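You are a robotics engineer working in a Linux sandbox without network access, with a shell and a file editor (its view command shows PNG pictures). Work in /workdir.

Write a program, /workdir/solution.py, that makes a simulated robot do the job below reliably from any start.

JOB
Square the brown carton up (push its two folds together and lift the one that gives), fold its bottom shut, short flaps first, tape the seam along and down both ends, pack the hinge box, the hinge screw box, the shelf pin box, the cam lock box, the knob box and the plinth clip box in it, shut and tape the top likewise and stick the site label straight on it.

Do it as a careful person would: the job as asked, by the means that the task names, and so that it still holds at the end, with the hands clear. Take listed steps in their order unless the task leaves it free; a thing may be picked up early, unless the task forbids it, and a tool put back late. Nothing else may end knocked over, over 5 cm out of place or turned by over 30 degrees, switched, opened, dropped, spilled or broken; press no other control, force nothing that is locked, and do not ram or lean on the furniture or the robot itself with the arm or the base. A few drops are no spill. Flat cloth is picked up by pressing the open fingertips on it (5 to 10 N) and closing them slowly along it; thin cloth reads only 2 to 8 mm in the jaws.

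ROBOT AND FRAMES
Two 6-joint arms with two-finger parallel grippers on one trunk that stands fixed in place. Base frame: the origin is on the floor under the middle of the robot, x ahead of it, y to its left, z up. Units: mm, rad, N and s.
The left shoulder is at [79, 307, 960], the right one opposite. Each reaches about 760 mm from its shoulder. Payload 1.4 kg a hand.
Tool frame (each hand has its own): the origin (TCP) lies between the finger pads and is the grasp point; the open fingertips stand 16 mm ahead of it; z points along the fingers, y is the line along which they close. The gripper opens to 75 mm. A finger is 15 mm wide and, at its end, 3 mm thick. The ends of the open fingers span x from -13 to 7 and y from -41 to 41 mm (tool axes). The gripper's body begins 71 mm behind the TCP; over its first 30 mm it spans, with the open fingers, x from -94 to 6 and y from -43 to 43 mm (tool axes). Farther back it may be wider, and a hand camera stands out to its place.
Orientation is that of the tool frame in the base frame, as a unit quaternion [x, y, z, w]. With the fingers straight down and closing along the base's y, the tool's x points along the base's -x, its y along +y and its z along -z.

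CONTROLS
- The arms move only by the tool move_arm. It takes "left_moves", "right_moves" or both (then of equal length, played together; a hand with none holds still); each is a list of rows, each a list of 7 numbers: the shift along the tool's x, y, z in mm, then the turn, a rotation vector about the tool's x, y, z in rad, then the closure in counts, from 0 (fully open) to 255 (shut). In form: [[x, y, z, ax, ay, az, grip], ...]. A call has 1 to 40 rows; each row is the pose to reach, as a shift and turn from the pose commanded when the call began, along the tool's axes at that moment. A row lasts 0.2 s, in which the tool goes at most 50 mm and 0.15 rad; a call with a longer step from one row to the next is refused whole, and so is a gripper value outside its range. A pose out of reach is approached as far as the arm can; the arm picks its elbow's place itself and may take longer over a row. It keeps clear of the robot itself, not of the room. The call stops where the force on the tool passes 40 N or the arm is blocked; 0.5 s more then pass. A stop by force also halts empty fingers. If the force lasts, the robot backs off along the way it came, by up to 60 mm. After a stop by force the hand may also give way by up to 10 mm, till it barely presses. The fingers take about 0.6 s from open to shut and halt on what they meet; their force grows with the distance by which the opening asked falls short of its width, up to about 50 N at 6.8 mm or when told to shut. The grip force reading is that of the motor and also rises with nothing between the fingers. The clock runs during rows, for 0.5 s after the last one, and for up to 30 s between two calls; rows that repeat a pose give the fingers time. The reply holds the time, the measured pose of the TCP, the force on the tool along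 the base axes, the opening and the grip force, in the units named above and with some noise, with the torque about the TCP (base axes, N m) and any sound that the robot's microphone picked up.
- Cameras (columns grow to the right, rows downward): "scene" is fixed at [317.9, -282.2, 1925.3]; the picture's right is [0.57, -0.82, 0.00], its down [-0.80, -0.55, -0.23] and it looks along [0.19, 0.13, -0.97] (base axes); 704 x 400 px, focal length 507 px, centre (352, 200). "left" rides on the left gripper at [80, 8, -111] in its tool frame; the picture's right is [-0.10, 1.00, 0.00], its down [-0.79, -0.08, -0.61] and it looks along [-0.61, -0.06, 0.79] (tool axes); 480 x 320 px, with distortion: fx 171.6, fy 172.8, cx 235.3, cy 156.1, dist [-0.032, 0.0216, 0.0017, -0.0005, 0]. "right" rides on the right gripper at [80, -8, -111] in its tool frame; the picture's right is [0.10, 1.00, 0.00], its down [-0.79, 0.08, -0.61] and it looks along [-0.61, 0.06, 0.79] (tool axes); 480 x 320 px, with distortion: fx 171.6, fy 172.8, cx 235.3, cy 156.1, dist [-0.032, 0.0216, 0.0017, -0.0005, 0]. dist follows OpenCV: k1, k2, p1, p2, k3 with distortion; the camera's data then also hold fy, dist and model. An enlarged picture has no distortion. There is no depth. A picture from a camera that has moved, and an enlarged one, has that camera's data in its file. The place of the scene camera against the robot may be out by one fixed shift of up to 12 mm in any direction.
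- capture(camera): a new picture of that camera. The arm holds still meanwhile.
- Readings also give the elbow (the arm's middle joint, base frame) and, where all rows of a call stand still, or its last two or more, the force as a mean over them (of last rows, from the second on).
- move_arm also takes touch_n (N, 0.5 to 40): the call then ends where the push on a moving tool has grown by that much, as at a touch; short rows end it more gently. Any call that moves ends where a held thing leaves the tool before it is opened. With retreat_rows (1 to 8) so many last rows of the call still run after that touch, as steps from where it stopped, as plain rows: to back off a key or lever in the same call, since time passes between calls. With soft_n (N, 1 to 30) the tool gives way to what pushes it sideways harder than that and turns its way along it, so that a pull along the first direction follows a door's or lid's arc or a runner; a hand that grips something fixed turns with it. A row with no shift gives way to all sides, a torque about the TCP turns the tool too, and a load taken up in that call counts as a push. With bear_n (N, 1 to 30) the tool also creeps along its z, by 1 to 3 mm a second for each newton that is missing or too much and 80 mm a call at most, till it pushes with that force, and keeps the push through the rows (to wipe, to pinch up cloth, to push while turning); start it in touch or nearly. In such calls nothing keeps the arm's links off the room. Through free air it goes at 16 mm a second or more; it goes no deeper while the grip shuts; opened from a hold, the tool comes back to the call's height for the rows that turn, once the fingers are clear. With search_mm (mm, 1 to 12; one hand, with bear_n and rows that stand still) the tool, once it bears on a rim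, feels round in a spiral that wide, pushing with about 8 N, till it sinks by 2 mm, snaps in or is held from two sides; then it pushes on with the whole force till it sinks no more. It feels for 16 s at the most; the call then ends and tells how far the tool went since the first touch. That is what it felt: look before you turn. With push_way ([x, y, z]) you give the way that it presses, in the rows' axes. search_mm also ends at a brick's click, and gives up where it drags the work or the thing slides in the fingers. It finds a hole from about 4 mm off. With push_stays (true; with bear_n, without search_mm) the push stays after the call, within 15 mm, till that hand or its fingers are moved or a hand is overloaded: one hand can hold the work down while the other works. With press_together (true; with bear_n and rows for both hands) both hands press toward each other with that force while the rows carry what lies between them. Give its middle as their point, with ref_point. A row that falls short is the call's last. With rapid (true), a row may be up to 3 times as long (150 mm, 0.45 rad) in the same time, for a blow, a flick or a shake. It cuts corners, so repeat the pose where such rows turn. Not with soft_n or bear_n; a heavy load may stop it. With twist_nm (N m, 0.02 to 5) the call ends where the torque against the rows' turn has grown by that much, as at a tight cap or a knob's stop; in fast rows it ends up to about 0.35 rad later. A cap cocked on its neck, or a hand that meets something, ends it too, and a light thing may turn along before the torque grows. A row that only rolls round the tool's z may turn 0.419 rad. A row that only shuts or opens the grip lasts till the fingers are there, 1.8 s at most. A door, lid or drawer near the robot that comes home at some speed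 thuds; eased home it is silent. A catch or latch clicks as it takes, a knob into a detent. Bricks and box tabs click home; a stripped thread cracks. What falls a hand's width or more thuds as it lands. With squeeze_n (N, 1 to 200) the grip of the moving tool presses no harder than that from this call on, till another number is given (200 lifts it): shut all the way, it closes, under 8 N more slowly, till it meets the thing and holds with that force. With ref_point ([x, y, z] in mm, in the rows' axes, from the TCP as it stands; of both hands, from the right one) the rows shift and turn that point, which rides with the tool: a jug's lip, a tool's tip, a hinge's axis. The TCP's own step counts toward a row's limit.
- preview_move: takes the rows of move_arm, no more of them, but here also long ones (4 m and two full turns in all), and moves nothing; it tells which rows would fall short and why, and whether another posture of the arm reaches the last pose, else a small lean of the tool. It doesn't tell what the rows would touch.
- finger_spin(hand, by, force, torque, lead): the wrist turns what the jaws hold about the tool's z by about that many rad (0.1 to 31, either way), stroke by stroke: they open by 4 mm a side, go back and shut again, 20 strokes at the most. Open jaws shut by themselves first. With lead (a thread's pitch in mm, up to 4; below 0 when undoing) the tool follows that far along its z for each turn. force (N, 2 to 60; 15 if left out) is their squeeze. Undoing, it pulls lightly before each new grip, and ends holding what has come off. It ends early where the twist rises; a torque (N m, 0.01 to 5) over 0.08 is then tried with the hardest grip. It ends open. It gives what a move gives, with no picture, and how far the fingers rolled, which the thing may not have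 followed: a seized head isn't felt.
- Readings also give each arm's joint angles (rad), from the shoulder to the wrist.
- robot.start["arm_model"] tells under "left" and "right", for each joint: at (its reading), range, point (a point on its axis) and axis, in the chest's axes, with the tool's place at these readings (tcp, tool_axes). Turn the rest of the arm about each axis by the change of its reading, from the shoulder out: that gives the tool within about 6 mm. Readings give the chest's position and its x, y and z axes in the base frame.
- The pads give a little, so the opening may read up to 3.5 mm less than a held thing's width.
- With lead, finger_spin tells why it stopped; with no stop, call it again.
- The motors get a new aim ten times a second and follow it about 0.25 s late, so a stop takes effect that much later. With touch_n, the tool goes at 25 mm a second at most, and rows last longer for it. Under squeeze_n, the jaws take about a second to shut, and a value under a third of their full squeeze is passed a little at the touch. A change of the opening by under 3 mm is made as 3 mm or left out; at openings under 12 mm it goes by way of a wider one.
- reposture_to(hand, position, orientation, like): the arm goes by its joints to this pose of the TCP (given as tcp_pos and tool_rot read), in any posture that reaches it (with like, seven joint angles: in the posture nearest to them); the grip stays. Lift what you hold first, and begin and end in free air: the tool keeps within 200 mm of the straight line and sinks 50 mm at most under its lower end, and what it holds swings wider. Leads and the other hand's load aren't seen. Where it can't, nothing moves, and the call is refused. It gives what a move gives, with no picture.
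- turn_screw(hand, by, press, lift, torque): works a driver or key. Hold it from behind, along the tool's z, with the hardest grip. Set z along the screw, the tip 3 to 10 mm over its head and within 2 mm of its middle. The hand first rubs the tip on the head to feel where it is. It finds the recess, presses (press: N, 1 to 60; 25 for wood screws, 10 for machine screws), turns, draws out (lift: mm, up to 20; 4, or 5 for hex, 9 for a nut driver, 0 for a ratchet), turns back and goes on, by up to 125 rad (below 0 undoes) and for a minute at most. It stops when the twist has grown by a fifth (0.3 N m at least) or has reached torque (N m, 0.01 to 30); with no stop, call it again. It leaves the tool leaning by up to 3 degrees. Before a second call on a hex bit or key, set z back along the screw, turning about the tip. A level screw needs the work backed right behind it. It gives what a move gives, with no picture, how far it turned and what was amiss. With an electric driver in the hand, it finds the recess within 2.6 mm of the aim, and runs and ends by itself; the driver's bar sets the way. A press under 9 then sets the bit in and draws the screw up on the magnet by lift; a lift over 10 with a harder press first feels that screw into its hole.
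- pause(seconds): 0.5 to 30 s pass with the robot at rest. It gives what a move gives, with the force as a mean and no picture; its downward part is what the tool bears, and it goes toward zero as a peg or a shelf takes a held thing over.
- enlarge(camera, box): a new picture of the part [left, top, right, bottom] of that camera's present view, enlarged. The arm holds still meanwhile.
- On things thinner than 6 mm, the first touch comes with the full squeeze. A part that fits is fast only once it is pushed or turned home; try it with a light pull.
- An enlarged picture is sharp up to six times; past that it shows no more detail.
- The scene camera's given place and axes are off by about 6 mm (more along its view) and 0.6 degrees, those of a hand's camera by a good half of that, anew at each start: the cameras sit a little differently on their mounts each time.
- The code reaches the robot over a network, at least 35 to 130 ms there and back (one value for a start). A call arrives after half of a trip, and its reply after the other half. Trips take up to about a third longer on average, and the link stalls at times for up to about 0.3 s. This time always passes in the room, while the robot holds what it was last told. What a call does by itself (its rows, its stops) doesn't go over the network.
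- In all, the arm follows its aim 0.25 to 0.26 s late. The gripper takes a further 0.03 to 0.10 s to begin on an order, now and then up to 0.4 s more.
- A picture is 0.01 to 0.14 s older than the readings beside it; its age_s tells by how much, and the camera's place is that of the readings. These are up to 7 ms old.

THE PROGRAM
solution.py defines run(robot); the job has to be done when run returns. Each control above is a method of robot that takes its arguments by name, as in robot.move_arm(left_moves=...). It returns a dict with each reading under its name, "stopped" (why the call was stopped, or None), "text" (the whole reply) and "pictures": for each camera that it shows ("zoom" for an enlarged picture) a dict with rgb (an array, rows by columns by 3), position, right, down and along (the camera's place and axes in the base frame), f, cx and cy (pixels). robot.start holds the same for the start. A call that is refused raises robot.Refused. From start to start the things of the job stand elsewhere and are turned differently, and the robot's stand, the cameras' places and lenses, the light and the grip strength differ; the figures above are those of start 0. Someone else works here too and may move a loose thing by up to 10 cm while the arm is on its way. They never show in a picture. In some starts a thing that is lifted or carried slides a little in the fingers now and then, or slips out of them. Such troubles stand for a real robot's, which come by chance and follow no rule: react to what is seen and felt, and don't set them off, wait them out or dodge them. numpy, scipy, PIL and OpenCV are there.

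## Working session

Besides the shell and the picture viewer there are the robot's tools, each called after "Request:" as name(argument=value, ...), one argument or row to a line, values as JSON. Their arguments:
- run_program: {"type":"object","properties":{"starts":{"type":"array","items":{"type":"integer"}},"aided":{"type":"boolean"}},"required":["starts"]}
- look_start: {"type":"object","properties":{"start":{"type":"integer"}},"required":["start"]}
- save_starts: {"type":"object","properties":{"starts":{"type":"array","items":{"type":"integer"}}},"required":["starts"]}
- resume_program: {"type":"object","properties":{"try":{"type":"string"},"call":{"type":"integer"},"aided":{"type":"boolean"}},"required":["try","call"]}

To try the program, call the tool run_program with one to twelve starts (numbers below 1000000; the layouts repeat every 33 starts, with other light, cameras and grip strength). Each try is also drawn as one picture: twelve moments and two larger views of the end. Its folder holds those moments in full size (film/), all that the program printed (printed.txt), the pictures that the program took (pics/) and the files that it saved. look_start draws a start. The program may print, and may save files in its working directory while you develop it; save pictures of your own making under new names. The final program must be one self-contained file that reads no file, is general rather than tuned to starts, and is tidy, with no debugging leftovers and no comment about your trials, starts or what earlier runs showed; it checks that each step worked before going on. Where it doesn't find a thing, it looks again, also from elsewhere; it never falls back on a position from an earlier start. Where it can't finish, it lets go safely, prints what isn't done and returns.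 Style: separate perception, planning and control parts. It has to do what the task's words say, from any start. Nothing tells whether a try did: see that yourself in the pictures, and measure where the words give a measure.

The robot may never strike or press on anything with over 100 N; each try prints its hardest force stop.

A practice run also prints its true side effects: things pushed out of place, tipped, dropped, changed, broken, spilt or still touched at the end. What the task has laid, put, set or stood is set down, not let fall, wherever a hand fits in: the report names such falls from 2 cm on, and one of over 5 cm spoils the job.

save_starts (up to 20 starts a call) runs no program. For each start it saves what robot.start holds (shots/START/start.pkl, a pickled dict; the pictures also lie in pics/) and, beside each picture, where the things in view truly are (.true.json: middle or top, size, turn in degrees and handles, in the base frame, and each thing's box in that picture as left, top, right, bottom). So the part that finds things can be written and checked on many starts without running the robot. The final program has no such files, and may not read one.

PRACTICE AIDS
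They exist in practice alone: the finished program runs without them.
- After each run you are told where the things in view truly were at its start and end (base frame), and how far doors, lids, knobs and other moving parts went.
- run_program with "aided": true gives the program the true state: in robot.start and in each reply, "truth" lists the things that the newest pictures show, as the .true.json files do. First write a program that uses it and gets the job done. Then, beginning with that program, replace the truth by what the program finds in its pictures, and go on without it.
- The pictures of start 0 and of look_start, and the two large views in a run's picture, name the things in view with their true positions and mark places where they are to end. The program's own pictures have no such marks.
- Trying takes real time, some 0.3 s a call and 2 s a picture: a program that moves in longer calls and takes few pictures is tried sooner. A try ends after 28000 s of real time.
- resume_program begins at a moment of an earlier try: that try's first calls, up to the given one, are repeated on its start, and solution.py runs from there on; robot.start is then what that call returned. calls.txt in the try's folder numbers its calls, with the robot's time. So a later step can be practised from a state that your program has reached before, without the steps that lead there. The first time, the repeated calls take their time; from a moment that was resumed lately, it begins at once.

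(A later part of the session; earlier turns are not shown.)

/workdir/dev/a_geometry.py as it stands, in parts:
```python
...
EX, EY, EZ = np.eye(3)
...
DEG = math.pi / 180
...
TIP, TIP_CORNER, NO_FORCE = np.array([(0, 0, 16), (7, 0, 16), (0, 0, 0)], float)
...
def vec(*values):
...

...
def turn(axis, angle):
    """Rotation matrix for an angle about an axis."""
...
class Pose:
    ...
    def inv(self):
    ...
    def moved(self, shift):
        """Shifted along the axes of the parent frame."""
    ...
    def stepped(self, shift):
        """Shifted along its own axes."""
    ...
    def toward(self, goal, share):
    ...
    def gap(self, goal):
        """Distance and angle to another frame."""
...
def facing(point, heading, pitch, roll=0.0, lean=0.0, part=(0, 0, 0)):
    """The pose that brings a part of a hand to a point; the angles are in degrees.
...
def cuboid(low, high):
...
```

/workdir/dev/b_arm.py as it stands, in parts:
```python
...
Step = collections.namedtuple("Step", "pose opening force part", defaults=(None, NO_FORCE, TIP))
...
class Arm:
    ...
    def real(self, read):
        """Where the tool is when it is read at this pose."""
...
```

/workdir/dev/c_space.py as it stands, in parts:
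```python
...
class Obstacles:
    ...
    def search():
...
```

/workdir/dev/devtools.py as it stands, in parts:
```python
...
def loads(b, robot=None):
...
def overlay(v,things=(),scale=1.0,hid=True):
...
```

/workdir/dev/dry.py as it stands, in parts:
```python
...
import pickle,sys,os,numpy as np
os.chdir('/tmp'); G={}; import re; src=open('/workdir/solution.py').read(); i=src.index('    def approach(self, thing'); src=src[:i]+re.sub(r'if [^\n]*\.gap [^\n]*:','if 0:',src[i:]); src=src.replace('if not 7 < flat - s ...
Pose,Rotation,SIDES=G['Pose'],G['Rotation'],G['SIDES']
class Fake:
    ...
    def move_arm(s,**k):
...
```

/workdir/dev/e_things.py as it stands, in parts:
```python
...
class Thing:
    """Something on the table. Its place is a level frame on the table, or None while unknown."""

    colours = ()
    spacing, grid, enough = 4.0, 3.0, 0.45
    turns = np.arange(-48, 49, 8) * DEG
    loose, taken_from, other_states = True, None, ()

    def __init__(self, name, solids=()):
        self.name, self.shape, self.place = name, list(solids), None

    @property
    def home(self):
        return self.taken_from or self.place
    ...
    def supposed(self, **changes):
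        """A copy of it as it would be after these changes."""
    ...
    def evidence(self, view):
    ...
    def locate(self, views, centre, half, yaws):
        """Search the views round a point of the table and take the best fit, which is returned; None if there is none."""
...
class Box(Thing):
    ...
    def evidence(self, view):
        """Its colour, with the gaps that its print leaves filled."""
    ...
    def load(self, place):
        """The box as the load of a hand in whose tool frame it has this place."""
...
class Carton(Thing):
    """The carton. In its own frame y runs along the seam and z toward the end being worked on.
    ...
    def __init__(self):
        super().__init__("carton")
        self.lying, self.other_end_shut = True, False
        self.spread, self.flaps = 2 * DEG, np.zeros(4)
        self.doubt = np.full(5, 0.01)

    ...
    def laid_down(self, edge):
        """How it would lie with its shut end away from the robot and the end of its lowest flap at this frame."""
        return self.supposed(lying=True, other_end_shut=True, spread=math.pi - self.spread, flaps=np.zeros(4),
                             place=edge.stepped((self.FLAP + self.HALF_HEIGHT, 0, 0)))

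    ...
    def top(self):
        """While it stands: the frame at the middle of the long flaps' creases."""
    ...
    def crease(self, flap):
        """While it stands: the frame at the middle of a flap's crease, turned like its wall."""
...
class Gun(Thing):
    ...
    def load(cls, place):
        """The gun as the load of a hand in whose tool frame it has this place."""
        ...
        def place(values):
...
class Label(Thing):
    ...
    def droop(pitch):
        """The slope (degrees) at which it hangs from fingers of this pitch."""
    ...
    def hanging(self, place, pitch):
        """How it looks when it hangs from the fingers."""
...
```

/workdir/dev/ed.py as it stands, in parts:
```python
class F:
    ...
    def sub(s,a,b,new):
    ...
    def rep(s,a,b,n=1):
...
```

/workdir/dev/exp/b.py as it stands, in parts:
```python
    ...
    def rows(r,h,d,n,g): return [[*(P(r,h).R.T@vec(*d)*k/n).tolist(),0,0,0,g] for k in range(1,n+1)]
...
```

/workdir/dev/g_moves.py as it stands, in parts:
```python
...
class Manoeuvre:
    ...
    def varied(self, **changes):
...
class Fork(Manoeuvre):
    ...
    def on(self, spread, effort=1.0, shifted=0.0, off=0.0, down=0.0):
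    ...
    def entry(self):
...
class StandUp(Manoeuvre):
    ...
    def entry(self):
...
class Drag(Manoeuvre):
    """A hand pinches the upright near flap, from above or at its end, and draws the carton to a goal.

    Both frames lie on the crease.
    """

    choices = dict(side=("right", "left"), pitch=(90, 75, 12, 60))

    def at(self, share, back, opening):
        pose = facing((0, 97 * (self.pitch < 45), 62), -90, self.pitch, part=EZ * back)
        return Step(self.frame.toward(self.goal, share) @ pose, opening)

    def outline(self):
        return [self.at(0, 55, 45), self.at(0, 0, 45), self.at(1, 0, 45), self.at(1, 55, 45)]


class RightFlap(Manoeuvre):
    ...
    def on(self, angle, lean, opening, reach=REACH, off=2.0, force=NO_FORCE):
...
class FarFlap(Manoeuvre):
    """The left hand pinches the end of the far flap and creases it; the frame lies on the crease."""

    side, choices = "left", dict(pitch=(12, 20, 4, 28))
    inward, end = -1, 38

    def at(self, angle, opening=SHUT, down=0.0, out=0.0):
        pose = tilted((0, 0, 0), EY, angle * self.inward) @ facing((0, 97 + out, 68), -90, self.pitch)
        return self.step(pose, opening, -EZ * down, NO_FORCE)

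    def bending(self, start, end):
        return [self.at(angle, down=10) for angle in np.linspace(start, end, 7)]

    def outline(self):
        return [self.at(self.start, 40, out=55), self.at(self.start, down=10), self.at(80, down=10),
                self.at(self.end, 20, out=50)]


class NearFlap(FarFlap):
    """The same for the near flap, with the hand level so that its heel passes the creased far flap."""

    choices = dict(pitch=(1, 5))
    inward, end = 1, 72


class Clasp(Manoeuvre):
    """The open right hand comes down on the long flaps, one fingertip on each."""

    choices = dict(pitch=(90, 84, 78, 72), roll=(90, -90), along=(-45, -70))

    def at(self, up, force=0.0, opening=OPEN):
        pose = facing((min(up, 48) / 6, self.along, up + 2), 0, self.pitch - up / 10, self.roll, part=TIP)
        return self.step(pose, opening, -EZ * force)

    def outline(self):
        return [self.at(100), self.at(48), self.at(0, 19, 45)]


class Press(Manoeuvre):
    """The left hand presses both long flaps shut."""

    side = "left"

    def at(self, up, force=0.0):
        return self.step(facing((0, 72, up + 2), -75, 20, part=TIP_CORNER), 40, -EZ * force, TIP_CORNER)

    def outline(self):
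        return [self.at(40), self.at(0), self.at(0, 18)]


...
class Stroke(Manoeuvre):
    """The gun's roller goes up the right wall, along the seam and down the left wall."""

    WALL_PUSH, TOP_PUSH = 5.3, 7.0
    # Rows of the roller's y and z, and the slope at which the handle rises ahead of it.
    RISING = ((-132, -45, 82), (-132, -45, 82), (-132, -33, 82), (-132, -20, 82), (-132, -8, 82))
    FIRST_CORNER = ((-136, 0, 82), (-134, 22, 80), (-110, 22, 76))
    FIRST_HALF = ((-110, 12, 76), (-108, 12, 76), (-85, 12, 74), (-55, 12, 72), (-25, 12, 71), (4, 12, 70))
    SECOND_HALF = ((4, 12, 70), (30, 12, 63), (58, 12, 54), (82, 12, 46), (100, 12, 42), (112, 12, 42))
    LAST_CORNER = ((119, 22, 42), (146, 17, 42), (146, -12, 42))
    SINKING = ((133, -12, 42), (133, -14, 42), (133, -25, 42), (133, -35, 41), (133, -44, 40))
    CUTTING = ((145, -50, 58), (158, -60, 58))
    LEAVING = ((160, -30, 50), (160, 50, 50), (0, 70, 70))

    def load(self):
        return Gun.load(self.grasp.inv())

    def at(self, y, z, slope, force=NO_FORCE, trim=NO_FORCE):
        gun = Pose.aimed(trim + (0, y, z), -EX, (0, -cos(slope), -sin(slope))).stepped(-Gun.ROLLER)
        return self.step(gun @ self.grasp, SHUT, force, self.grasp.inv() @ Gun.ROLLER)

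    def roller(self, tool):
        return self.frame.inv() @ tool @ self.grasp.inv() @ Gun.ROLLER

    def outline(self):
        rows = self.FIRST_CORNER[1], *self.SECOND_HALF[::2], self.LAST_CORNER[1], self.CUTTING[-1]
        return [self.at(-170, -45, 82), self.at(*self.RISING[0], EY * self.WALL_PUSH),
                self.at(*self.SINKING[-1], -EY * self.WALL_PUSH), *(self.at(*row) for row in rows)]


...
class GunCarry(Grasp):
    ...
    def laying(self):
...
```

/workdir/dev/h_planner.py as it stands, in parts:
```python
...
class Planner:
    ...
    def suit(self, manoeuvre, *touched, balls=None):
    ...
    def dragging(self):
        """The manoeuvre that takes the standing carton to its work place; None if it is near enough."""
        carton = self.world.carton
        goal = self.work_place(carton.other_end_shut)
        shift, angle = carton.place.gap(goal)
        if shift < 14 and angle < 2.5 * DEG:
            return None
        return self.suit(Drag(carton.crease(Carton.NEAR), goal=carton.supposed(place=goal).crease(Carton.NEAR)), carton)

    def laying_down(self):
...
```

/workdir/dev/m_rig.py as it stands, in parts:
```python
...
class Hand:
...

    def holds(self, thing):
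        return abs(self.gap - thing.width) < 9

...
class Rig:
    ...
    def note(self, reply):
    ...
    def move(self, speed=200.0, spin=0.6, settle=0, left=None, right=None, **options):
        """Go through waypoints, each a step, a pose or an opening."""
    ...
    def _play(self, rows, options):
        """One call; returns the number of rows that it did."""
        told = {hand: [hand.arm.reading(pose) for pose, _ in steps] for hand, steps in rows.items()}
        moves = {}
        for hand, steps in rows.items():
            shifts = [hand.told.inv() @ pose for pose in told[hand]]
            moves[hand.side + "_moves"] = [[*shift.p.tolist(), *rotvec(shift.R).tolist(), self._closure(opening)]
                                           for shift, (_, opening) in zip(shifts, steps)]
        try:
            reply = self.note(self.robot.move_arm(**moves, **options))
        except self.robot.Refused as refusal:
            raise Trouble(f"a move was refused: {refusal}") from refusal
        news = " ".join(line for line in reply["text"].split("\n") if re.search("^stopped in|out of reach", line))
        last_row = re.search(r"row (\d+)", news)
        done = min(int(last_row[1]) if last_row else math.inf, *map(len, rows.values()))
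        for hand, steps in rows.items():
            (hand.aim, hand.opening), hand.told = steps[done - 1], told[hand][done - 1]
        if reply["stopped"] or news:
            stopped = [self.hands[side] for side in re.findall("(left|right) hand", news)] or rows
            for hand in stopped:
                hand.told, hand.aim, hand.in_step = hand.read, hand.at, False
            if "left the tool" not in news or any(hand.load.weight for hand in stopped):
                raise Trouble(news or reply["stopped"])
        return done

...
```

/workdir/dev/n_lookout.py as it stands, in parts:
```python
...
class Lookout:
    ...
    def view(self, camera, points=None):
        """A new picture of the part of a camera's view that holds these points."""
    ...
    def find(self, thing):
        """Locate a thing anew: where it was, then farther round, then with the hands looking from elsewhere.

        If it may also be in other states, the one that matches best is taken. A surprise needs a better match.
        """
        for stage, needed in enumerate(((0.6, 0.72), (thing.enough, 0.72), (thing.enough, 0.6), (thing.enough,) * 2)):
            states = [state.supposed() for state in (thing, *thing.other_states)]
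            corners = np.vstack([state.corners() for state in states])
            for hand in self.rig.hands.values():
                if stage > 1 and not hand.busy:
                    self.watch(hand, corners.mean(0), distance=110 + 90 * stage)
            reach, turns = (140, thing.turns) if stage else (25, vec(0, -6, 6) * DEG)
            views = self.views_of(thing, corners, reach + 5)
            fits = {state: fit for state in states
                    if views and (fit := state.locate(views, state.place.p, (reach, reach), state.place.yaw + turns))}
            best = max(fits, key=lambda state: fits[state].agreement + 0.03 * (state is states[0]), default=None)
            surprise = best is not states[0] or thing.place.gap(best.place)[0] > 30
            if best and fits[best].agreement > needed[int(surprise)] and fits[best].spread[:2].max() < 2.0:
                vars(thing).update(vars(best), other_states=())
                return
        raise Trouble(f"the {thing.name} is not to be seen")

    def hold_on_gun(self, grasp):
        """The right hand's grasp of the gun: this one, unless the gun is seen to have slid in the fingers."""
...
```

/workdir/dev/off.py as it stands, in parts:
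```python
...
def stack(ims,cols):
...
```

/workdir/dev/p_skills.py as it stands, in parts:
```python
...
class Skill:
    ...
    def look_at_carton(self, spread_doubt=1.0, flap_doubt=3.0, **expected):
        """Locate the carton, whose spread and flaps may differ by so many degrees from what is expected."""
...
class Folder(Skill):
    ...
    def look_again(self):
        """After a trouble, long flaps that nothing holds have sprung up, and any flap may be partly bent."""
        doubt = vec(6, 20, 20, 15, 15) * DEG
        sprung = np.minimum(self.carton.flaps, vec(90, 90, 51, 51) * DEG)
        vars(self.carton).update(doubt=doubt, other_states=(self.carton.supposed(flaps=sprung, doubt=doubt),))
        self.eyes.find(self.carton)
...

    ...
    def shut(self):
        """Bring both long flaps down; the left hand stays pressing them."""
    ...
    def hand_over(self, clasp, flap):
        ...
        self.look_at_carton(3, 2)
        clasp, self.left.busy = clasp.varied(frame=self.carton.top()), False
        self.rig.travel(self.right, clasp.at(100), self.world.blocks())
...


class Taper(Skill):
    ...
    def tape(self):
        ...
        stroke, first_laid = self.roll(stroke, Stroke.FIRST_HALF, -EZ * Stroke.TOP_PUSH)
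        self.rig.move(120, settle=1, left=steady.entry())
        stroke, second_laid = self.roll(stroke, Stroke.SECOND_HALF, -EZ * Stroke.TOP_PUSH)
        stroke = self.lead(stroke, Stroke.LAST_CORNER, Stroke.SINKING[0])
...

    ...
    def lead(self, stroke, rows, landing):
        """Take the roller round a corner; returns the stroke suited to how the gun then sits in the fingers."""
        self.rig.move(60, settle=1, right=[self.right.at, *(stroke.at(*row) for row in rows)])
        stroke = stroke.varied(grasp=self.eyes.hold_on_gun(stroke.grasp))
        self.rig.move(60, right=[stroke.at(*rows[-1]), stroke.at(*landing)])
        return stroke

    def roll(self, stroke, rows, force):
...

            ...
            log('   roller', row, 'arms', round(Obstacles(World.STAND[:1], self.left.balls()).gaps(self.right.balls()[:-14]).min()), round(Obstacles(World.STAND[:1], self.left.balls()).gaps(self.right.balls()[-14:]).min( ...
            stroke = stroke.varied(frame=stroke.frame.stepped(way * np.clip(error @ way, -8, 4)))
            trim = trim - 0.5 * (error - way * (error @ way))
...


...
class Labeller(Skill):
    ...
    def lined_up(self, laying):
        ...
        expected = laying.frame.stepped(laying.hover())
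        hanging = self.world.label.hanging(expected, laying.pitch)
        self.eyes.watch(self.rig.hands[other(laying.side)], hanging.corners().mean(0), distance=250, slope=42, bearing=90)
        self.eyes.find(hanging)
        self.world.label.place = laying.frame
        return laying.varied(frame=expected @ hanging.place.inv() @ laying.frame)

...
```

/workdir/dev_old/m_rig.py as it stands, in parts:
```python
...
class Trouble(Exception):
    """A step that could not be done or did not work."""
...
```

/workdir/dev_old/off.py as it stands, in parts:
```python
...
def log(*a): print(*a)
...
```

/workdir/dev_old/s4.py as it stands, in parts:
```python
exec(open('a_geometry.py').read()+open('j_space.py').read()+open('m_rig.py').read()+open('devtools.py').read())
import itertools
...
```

```bash
cd /workdir; for s in 9 5 11; do sed -n '/checkpoint 21/,$p' runs/079_start$s/log.txt | grep -v truth | cut -c1-230; done; sed -n '/^class LabelGrasp/,$p' dev/g_moves.py;  sed -n '/^class Label/,/^class Card/p' dev/e_things.py
```

```text
== checkpoint 21 call 726 t1124 -> stick
plan LabelGrasp(15) 1.00
[730]  saw site label by sl [0.6, 0.84, 0.82, 0.84] at 540,5/-2 moved 0,2/0.1
[733] lifted | l tip 504,3,911 lag 3,3,-7 push -3,0,1 g0.3
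plan LabelLaying(25) 1.00
[737]  saw carton by srl [0.3, 0.84, 0.84, 0.84] at 438,-312/22 moved 1,-4/0.5 spread 90 flaps 90,87,88,90
[740]  saw site label by sr [0.34, 0.48, 0.51, 0.51] at 408,-344/-74 moved 0,1/-6.0
[742]  saw site label by sr [0.33, 0.42, 0.48, 0.49] at 409,-344/-75 moved 0,1/-7.3
[743] laid | l tip 381,-301,859 lag 5,1,-2 push -3,3,2 g0.3
== checkpoint 22 call 746 t1153 -> smooth
[749]  saw site label by srl [0.68, 0.85, 0.85, 0.85] at 405,-331/-61 moved 3,-5/7.1
plan Dab(80 90) 1.00
[756]  saw carton by srl [0.24, 0.85, 0.85, 0.85] at 439,-311/22 moved 0,1/-0.5 spread 91 flaps 90,86,87,90
[764]  saw carton by srl [0.25, 0.76, 0.75, 0.74] at 440,-312/22 moved 1,-1/0.0 spread 91 flaps 90,86,87,90
[767]  saw site label by srl [0.54, 0.89, 0.88, 0.87] at 403,-333/-61 moved -2,-2/-0.2
   label -42,-6,2 7.39 {'name': 'site label', 'centre': [404.0, -330.0, 845.0], 'size': [76.0, 114.0, 0.0], 'yaw': -151.0, 'tilt': 0, 'foot_top_z': [844.0, 845.0]}
== checkpoint 23 call 768 t1208
== checkpoint 21 call 655 t986 -> stick
plan LabelGrasp(15) 1.00
[659]  saw site label by sl [0.58, 0.7, 0.7, 0.7] at 549,44/-14 moved -1,1/-0.2
[662] lifted | l tip 508,47,909 lag -1,0,-9 push -1,0,1 g0.3
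plan LabelLaying(25) 1.00
[665]  saw carton by sl [0.3, 0.8, 0.8, 0.8] at 448,-305/24 moved -1,-1/0.4 spread 90 flaps 90,90,92,89
[668]  saw site label by sr [0.32, 0.96, 0.96, 0.96] at 425,-342/-66 moved 6,-3/-0.4
[669] laid | l tip 384,-291,857 lag -1,0,-4 push -1,2,1 g0.3
== checkpoint 22 call 672 t1014 -> smooth
[675]  saw site label by srl [0.62, 0.73, 0.73, 0.72] at 409,-324/-66 moved -2,-2/0.2
plan Dab(80 90) 1.00
[682]  saw carton by srl [0.22, 0.85, 0.85, 0.84] at 448,-305/24 moved 0,0/-0.4 spread 92 flaps 90,89,90,88
[690]  saw carton by srl [0.29, 0.83, 0.81, 0.83] at 449,-306/24 moved 1,-1/0.1 spread 91 flaps 89,89,88,88
[693]  saw site label by srl [0.72, 0.89, 0.89, 0.89] at 408,-323/-66 moved -1,0/-0.1
   label -45,1,2 0.24 {'name': 'site label', 'centre': [417.0, -321.0, 845.0], 'size': [76.0, 114.0, 0.0], 'yaw': -156.0, 'tilt': 0, 'foot_top_z': [844.0, 845.0]}
== checkpoint 23 call 694 t1066
== checkpoint 21 call 614 t1012 -> stick
plan LabelGrasp(25) 1.00
[618]  saw site label by sl [0.6, 0.75, 0.75, 0.75] at 551,190/1 moved 0,0/0.0
[621] lifted | l tip 511,184,916 lag -1,2,-7 push -2,0,1 g0.5
plan LabelLaying(25) 1.00
[625]  saw carton by srl [0.32, 0.83, 0.82, 0.82] at 459,-305/24 moved 0,0/0.1 spread 90 flaps 90,87,90,88
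[628]  saw site label by sr [0.39, 0.81, 0.81, 0.8] at 429,-352/-65 moved -1,-13/0.5
[629] laid | l tip 402,-281,860 lag -1,-1,-3 push -2,3,1 g0.5
== checkpoint 22 call 632 t1039 -> smooth
[635]  saw site label by srl [0.66, 0.76, 0.76, 0.76] at 423,-315/-67 moved 1,6/-1.0
plan Dab(80 90) 1.00
[642]  saw carton by srl [0.26, 0.9, 0.89, 0.89] at 459,-305/24 moved 0,0/-0.2 spread 92 flaps 90,87,87,86
[650]  saw carton by srl [0.32, 0.85, 0.86, 0.85] at 459,-305/24 moved 1,0/-0.1 spread 91 flaps 90,86,86,85
[653]  saw site label by srl [0.71, 0.81, 0.81, 0.81] at 422,-315/-67 moved -1,0/-0.1
   label -38,6,2 0.81 {'name': 'site label', 'centre': [432.0, -315.0, 845.0], 'size': [76.0, 114.0, 0.0], 'yaw': -157.0, 'tilt': 0, 'foot_top_z': [844.0, 845.0]}
== checkpoint 23 call 654 t1094
class LabelGrasp(Grasp):
    """By the faces of the label's free end, which the fingers bend up by the pitch."""

    choices, opening, rise = dict(pitch=(15, 25, 35, 5, 45)), 26.0, 100.0

    def pinching(self, shift):
        return tilted(Label.PINCH + shift, EY, self.pitch) @ facing((0, 0, 0), self.twist, 0, self.roll, part=TIP_CORNER)

    def grasp(self):
        return self.pinching((0, 0, 0))

    def at(self, up, opening, back=0.0):
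        return self.step(self.pinching((-back, 0, up + self.pitch / 4 * (opening == SHUT))), opening)

    def outline(self):
        return [self.at(0, self.opening, 35), self.at(0, self.opening, 8), self.at(self.rise, SHUT)]


class LabelLaying(LabelGrasp):
    """Sets the far end of the hanging label on its place, which is the frame, and lowers the rest."""

    choices = dict(pitch=(25, 35, 45))

    def reach(self, slope, up=0.0):
        """Where the fingers are, from their place on the flat label, when the label rises to them at this slope."""
        length = Label.FREE_LENGTH - np.interp(slope, (10, 30), (3, 0))
        return vec(Label.FREE_LENGTH - length * cos(slope), 0, length * sin(slope) + up)

    def hover(self):
        return self.reach(Label.droop(self.pitch), 30)

    def lowering(self):
        return [self.step(self.pinching(self.reach(slope)), SHUT) for slope in np.linspace(Label.droop(self.pitch), 10, 5)]

    def leaving(self):
        return [self.step(self.pinching(self.reach(10, up) - EX * back), 12) for back, up in ((0, 0), (32, 0), (45, 30))]

    def outline(self):
        return [self.step(self.pinching(self.hover()), SHUT), *self.leaving()]


class Dab(Manoeuvre):
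    """The right fingertips press the label on, from its middle outward; the frame lies on the label."""

    choices = dict(pitch=(80, 70, 60), roll=(90, -90))

    def at(self, across, along, up, force=0.0):
        return self.step(facing((across, along, up + 2), 0, self.pitch, self.roll, part=TIP), SHUT, -EZ * force)

    def dabs(self):
        spots = [(across, sign * along) for along in (7, 21, 35, 49) for sign in (1, -1) for across in (20, -20)]
        return [self.at(*spot, up, force) for spot in spots for up, force in ((12, 0), (0, 7), (0, 7), (0, 7), (12, 0), (12, 0))]

    def outline(self):
        return [self.at(0, 0, 45), *(self.at(across, along, 0, 7) for across in (20, -20) for along in (49, -49))]
class Label(Thing):
    """The site label on its feeder; x runs along it, away from its free end."""

    LENGTH, WIDTH, HEIGHT = 114.0, 76.0, 75.0
    FEEDER = (-34, -61, 0), (86, 61, 75)
    PINCH, FREE_LENGTH, SQUEEZE = vec(-39, 0, 75), 94.0, 25.0
    width, enough = 0.5, 0.5

    def __init__(self):
        super().__init__("site label", [cuboid((-57, -38, self.HEIGHT), (57, 38, self.HEIGHT + 0.3))])

    def evidence(self, view):
        """White paper, with its print filled in."""
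        red, blue, light = view.tone
        paper = ramp(light, -0.45, 0.15) * ramp(np.hypot(red, blue), 0.25, 0.15)
        size = 2 * round(3.0 / view.mm_per_pixel(view.at_height(view.size / 2, 800))) + 1
        return cv2.morphologyEx(paper.astype(np.float32), cv2.MORPH_CLOSE, np.ones((min(size, 21),) * 2, np.uint8))

    def blocks(self):
        return [Block(self.place, (-57, -38, 70), (0, 38, 76))]

    @staticmethod
    def droop(pitch):
        """The slope (degrees) at which it hangs from fingers of this pitch."""
        return pitch + 14 * math.cos(pitch * DEG)

    def hanging(self, place, pitch):
        """How it looks when it hangs from the fingers."""
        slope = Pose(self.PINCH, turn(EY, self.droop(pitch) * DEG))
        return self.supposed(place=place, enough=0.35, shape=[slope @ cuboid((-17, -38, 0), (self.FREE_LENGTH, 38, 0.3))])

    def load(self, place):
        """The label as the load of a hand in whose tool frame it has this place."""
        centres = [self.PINCH + (x, y, -x / 2) for x in (20, 60) for y in (-20, 20)]
        return Load(placed(place, balls_at(centres, 28)), 0.01)


class Card(Thing):
```

```bash
cd /workdir/dev; cat > /tmp/t.py <<'E'
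exec(open('/workdir/dev/off.py').read())
ims=[]
for f in ('079_start9/saw_0740','079_start5/saw_0668','079_start11/saw_0628'):
    t,vs=loads(open(f'/workdir/runs/{f}.pkl','rb').read())
    ims.append(np.hstack([np.hstack([overlay(v,[t],230/v.size[1]),cv2.resize(cv2.cvtColor((t.evidence(v)*250).astype('u1'),cv2.COLOR_GRAY2BGR),None,fx=230/v.size[1],fy=230/v.size[1],interpolation=cv2.INTER_AREA)]) for v in vs]))
cv2.imwrite('/tmp/m.png',stack(ims,1))
E
OMP_NUM_THREADS=1 python3 /tmp/t.py
```

```text
(no output)
```

View /tmp/m.png

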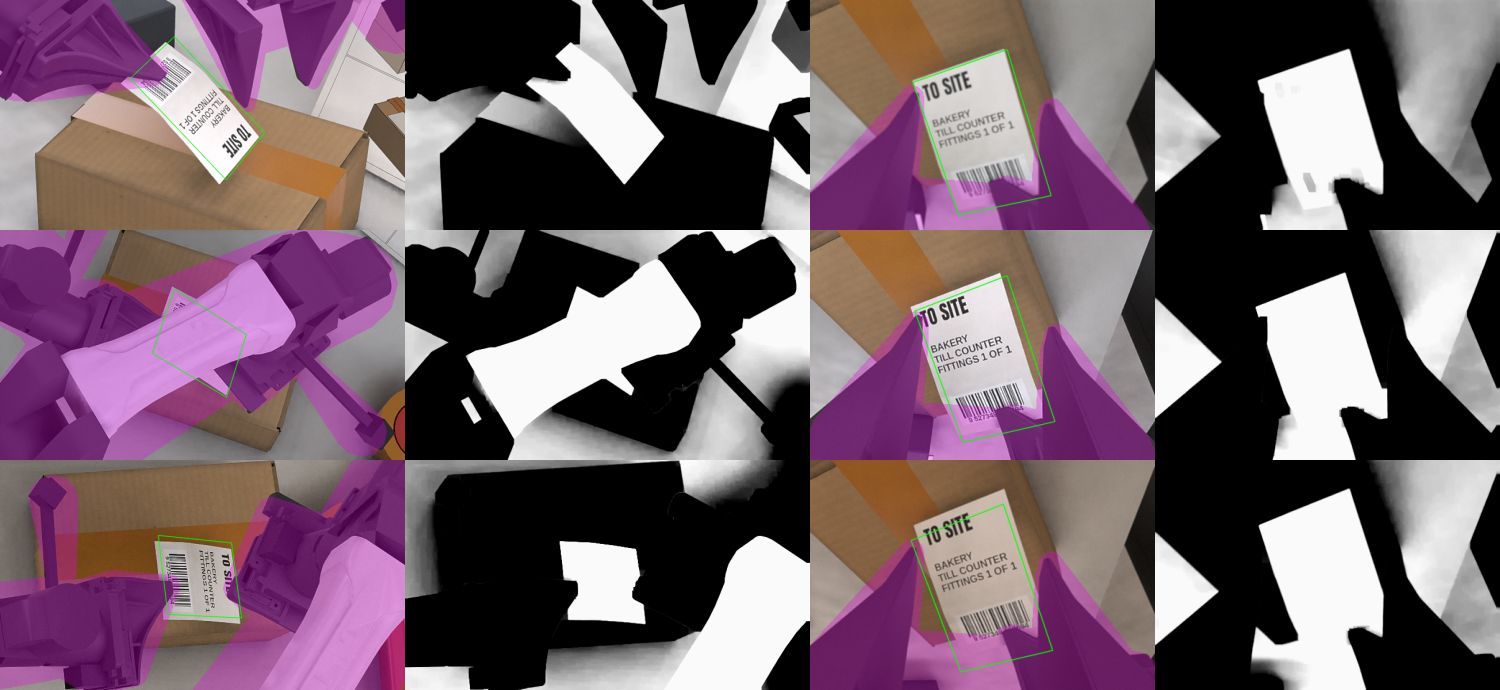

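```bash
cd /workdir/dev; cat > /tmp/t.py <<'E'
exec(open('/workdir/dev/off.py').read())
import re
for d in sorted(glob.glob('/workdir/runs/07*')):
    try: L=open(d+'/log.txt').read()
    except: continue
    m=re.search(r'\[(\d+)\]  saw site label[^\n]*\n\[\d+\] laid',L)
    if not m: continue
    print(d[-12:],m[0].split('\n')[0][-28:],re.findall(r'label -.{16}',L),re.findall(r'smooth\n.*(moved.*)',L))
    t,vs=loads(open(f'{d}/saw_{int(m[1]):04d}.pkl','rb').read())
    a=t.supposed(); a.locate([v for v in vs if v.camera!='scene'],a.place.p,(25,25),a.place.yaw+vec(0,-6,6)*DEG)
E
OMP_NUM_THREADS=1 python3 /tmp/t.py
```

```text
s/071_start4 432,-317/-69 moved 4,-10/0.4 [] ['moved 1,0/-0.8']
  saw site label by r [0.31, 0.73] at 432,-317/-70 moved 4,-10/0.2
s/072_start4 437,-313/-70 moved 9,-8/-0.4 [] ['moved 0,0/0.6']
  saw site label by r [0.32, 0.98] at 437,-313/-70 moved 9,-8/-0.4
s/073_start2  442,-306/-69 moved 8,-7/0.4 ["label -43,2,2 0.34 {'na"] ['moved -2,1/-0.4']
  saw site label by r [0.33, 1.0] at 443,-306/-70 moved 9,-7/-0.0
s/073_start3  414,-261/113 moved -6,4/2.7 ["label -42,5,2 0.30 {'na"] ['moved -3,3/-1.2']
  saw site label by l [0.29, 0.66, np.float64(2.1)] at 414,-265/113 moved -6,0/2.8
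s/073_start8 t 435,-209/-56 moved 4,5/0.1 ["label -42,-3,2 0.12 {'n"] ['moved 0,-4/-0.5']
  saw site label by r [0.33, 1.0] at 439,-217/-56 moved 8,-3/0.2
/079_start11 29,-352/-65 moved -1,-13/0.5 ["label -38,6,2 0.81 {'na"] ['moved 1,6/-1.0']
  saw site label by r [0.32, 0.94] at 429,-352/-64 moved -1,-13/1.5
s/079_start5 425,-342/-66 moved 6,-3/-0.4 ["label -45,1,2 0.24 {'na"] ['moved -2,-2/0.2']
  saw site label by r [0.32, 0.96] at 425,-342/-66 moved 6,-3/-0.4
s/079_start9  409,-344/-75 moved 0,1/-7.3 ["label -42,-6,2 7.39 {'n"] ['moved 3,-5/7.1']
  saw site label by r [0.33, 1.0] at 411,-347/-69 moved 2,-2/-1.2
```

```bash
cd /workdir/dev; python3 - <<'E'
from ed import F
with F('e_things.py') as f:
    f.rep("    spacing, grid, enough = 4.0, 3.0, 0.45\n","    spacing, grid, enough, vaguest = 4.0, 3.0, 0.45, 2.0\n")
    f.sub('''    def hanging(self, place, pitch):''','''    def load(self, place):
        """The label''','')
    f.rep('''

class Card(Thing):''','''

class HangingLabel(Label):
    """The label as it hangs from fingers of some pitch."""

    enough, vaguest = 0.35, 5.0

    def __init__(self, place, pitch):
        super().__init__()
        slope = Pose(self.PINCH, turn(EY, self.droop(pitch) * DEG))
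        self.place, self.shape = place, [slope @ cuboid((-17, -38, 0), (self.FREE_LENGTH, 38, 0.3))]

    def sights(self, views):
        """It hangs in a curve, which misleads least in the hand's camera that faces it."""
        return super().sights([view for view in views if view.camera in SIDES] or views)


class Card(Thing):''')
    f.rep("""        self.lying, self.other_end_shut = True, False
""","""        self.lying, self.taped, self.other_end_shut = True, False, False
""")
    f.rep("""        return self.supposed(lying=True, other_end_shut=True, spread=math.pi - self.spread, flaps=np.zeros(4),
                             place=edge""","""        return self.supposed(lying=True, taped=False, other_end_shut=True, spread=math.pi - self.spread,
                             flaps=np.zeros(4), place=edge""")
with F('n_lookout.py') as f:
    f.rep("spread[:2].max() < 2.0","spread[:2].max() < thing.vaguest")
with F('m_rig.py') as f:
    f.sub('''        try:
            reply = self.note(self.robot.move_arm(''','''    @staticmethod
    def _closure''','''        resting = {hand: hand.read for hand in self.hands.values() if hand not in rows}
        try:
            reply = self.note(self.robot.move_arm(**moves, **options))
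        except self.robot.Refused as refusal:
            raise Trouble(f"a move was refused: {refusal}") from refusal
        news = " ".join(line for line in reply["text"].split("\\n") if re.search("^stopped in|out of reach", line))
        last_row = re.search(r"row (\\d+)", news)
        done = min(int(last_row[1]) if last_row else math.inf, *map(len, rows.values()))
        for hand, steps in rows.items():
            (hand.aim, hand.opening), hand.told = steps[done - 1], told[hand][done - 1]
        if reply["stopped"] or news:
            named = [self.hands[side] for side in re.findall("(left|right) hand", news)] or rows
            for hand in rows if reply["stopped"] else named:
                hand.lose_aim(hand.read)
            if reply["stopped"]:
                self._press_on(resting)
            if "left the tool" not in news or any(hand.load.weight for hand in named):
                raise Trouble(news or reply["stopped"])
        return done

    def _press_on(self, resting):
        """A stop also makes the robot aim a resting hand at where it stood; one that was pressing has to go on."""
        for hand, read in resting.items():
            aim = hand.aim
            hand.lose_aim(read)
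            if hand.busy and not hand.thing:
                self.move(100, **{hand.side: aim})

''')
    f.rep('''    def holds(self, thing):''','''    def lose_aim(self, read):
        self.told, self.aim, self.in_step = read, self.arm.real(read), False

    def holds(self, thing):''')
with F('g_moves.py') as f:
    f.rep('''    choices = dict(side=("right", "left"), pitch=(90, 75, 12, 60))

    def at(self, share, back, opening):
        pose = facing((0, 97 * (self.pitch < 45), 62), -90, self.pitch, part=EZ * back)
        return Step(self.frame.toward(self.goal, share) @ pose, opening)

    def outline(self):
        return [self.at(0, 55, 45), self.at(0, 0, 45), self.at(1, 0, 45), self.at(1, 55, 45)]
''','''    choices, along = dict(pitch=(90, 75, 60, 50)), 0.0

    def at(self, share, back, opening):
        pose = facing((0, self.along, 64), -90, self.pitch, part=EZ * back)
        return Step(self.frame.toward(self.goal, share) @ pose, opening)

    def outline(self):
        return [self.at(0, 55, 45), self.at(0, 0, 45), self.at(1, 0, 45), self.at(1, 55, 45)]


class EndDrag(Drag):
    """The same with the left hand at the flap's end, which is free once the left flap is down."""

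    side, choices, along = "left", dict(pitch=(12, 20)), 100.0
''')
    f.rep('"""A hand pinches the upright near flap, from above or at its end, and draws the carton to a goal.','"""The right hand pinches the upright near flap from above and draws the carton to a goal.')
    f.rep("    inward, end = -1, 38\n","    inward, end, grip = -1, 38, vec(0, 99, 68)\n")
    f.rep("facing((0, 97 + out, 68), -90, self.pitch)","facing(self.grip + EY * out, -90, self.pitch)")
    f.rep("    inward, end = 1, 72\n","    inward, end, grip = 1, 72, vec(0, 107, 66)\n")
    f.rep("""roll=(90, -90), along=(-45, -70))
""","""roll=(90, -90), along=(-68, -80))
    slant = 1 / 6
""")
    f.rep("facing((min(up, 48) / 6, self.along","facing((min(up, 48) * self.slant, self.along")
    f.rep("facing((0, 72, up + 2), -75, 20, part=TIP_CORNER)","facing((0, 46, up + 2), -75, 20, part=TIP_CORNER)")
    f.rep('''    """The left hand presses both long flaps shut."""''','''    """The left hand presses both long flaps shut, so near their middle that the gun can't tilt the carton."""''')
    f.rep("(-55, 12, 72), (-25, 12, 71), (4, 12, 70))","(-55, 12, 72), (-22, 12, 71))")
    f.rep("SECOND_HALF = ((4, 12, 70),","SECOND_HALF = ((-22, 12, 71), (4, 12, 70),")
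    f.rep("*self.SECOND_HALF[::2]","*self.SECOND_HALF[1::2]")
with F('h_planner.py') as f:
    f.rep('''        return self.suit(Drag(carton.crease(Carton.NEAR), goal=carton.supposed(place=goal).crease(Carton.NEAR)), carton)
''','''        crease, goal = (each.crease(Carton.NEAR) for each in (carton, carton.supposed(place=goal)))
        kinds = (EndDrag, Drag) if carton.flaps[Carton.LEFT] > 70 * DEG else (Drag,)
        return max((self.suit(kind(crease, goal=goal), carton) for kind in kinds), key=lambda drag: drag.ease)
''')
with F('p_skills.py') as f:
    f.rep('''        doubt = vec(6, 20, 20, 15, 15) * DEG
''','''        if self.carton.taped:
            return self.look_at_carton()
        doubt = vec(6, 20, 20, 15, 15) * DEG
''')
    f.rep("clasp.varied(frame=self.carton.top()), False","clasp.varied(frame=self.carton.top(), slant=0.3), False")
    f.rep('''        self.rig.move(120, settle=1, left=steady.entry())
''','''        self.carton.taped |= self.rig.heard.count("rip") >= 3
        if not self.carton.taped:
            raise Trouble("the tape did not stick to the flaps")
        self.rig.move(120, settle=1, left=steady.entry())
''')
    f.rep('''        """Take the roller round a corner; returns the stroke suited to how the gun then sits in the fingers."""
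        self.rig.move(60, settle=1, right=[self.right.at, *(stroke.at(*row) for row in rows)])
        stroke = stroke.varied(grasp=self.eyes.hold_on_gun(stroke.grasp))
''','''        """Take the roller round a corner; returns the stroke suited to where the gun and the carton then are."""
        self.rig.move(60, settle=1, right=[self.right.at, *(stroke.at(*row) for row in rows)])
        stroke = stroke.varied(grasp=self.eyes.hold_on_gun(stroke.grasp))
        _, yielded, higher = self.carton.top().inv() @ stroke.frame.p
        if abs(yielded) > 8:
            self.look_at_carton()
            stroke = stroke.varied(frame=self.carton.top().moved(EZ * higher))
''')
    f.rep('''            stroke = stroke.varied(frame=stroke.frame.stepped(way''','''            if np.abs(error).max() > 24:
                raise Trouble("the gun's roller has lost its way")
            stroke = stroke.varied(frame=stroke.frame.stepped(way''')
    f.rep('''        hanging = self.world.label.hanging(expected, laying.pitch)
''','''        hanging = HangingLabel(expected, laying.pitch)
''')
    f.rep('''        self.world.label.place = laying.frame
''','''        if expected.gap(hanging.place)[1] < 2.2 * DEG:
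            hanging.place = Pose(hanging.place.p, expected.R)
        self.world.label.place = laying.frame
''')
E
export OMP_NUM_THREADS=1; python3 build.py exp/a.py; for s in 1 7; do (timeout 280 python3 dry.py $s > /tmp/d$s.txt 2>&1 &) ; done; sleep 100; grep -h "TROUBLE\|dry ok\|Clasp\|GAVE\|Error" /tmp/d1.txt /tmp/d7.txt | cut -c1-200
```

```text
plan Clasp(78 90 -68) 1.00 NearFlap(1) 1.00
TROUBLE 94 the gun's roller has lost its way
TROUBLE 107 the gun's roller has lost its way
TROUBLE 120 the gun's roller has lost its way
TROUBLE 133 the gun's roller has lost its way
TROUBLE 146 the gun's roller has lost its way
TROUBLE 151 the gun's roller has lost its way
TROUBLE 164 the gun's roller has lost its way
TROUBLE 177 the gun's roller has lost its way
TROUBLE 190 the gun's roller has lost its way
TROUBLE 203 the gun's roller has lost its way
TROUBLE 216 the gun's roller has lost its way
TROUBLE 221 the gun's roller has lost its way
TROUBLE 234 the gun's roller has lost its way
TROUBLE 247 the gun's roller has lost its way
TROUBLE 260 the gun's roller has lost its way
TROUBLE 273 the gun's roller has lost its way
TROUBLE 286 the gun's roller has lost its way
TROUBLE 291 the gun's roller has lost its way
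TROUBLE 304 the gun's roller has lost its way
TROUBLE 317 the gun's roller has lost its way
TROUBLE 330 the gun's roller has lost its way
TROUBLE 343 the gun's roller has lost its way
TROUBLE 356 the gun's roller has lost its way
TROUBLE 361 the gun's roller has lost its way
GAVE UP 364 the gun's roller has lost its way
dry ok 840 s
plan Clasp(78 90 -68) 1.00 NearFlap(1) 1.00
TROUBLE 94 the gun's roller has lost its way
TROUBLE 107 the gun's roller has lost its way
TROUBLE 120 the gun's roller has lost its way
TROUBLE 133 the gun's roller has lost its way
TROUBLE 146 the gun's roller has lost its way
TROUBLE 151 the gun's roller has lost its way
TROUBLE 164 the gun's roller has lost its way
TROUBLE 177 the gun's roller has lost its way
TROUBLE 190 the gun's roller has lost its way
TROUBLE 203 the gun's roller has lost its way
TROUBLE 216 the gun's roller has lost its way
TROUBLE 221 the gun's roller has lost its way
TROUBLE 234 the gun's roller has lost its way
TROUBLE 247 the gun's roller has lost its way
TROUBLE 260 the gun's roller has lost its way
TROUBLE 273 the gun's roller has lost its way
TROUBLE 286 the gun's roller has lost its way
TROUBLE 291 the gun's roller has lost its way
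TROUBLE 304 the gun's roller has lost its way
TROUBLE 317 the gun's roller has lost its way
TROUBLE 330 the gun's roller has lost its way
TROUBLE 343 the gun's roller has lost its way
TROUBLE 356 the gun's roller has lost its way
TROUBLE 361 the gun's roller has lost its way
GAVE UP 364 the gun's roller has lost its way
dry ok 839 s
```

```bash
cd /workdir/dev; sed -i "s/.replace('if self.span() < 380','if 0')/.replace('if self.span() < 380','if 0').replace('if np.abs(error).max() > 24','if 0')/" dry.py; export OMP_NUM_THREADS=1; (timeout 280 python3 dry.py 1 > /tmp/d1.txt 2>&1 &); timeout 280 python3 dry.py 7 > /tmp/d7.txt 2>&1; sleep 10; grep -h "TROUBLE\|dry ok\|Clasp\|GAVE\|Error" /tmp/d1.txt /tmp/d7.txt | cut -c1-200 | head -20
```

```text
plan Clasp(78 90 -68) 1.00 NearFlap(1) 1.00
plan Clasp(84 90 -68) 1.00 NearFlap(5) 1.00
dry ok 811 s
plan Clasp(78 90 -68) 1.00 NearFlap(1) 1.00
plan Clasp(90 90 -68) 1.00 NearFlap(5) 0.99
dry ok 785 s
```

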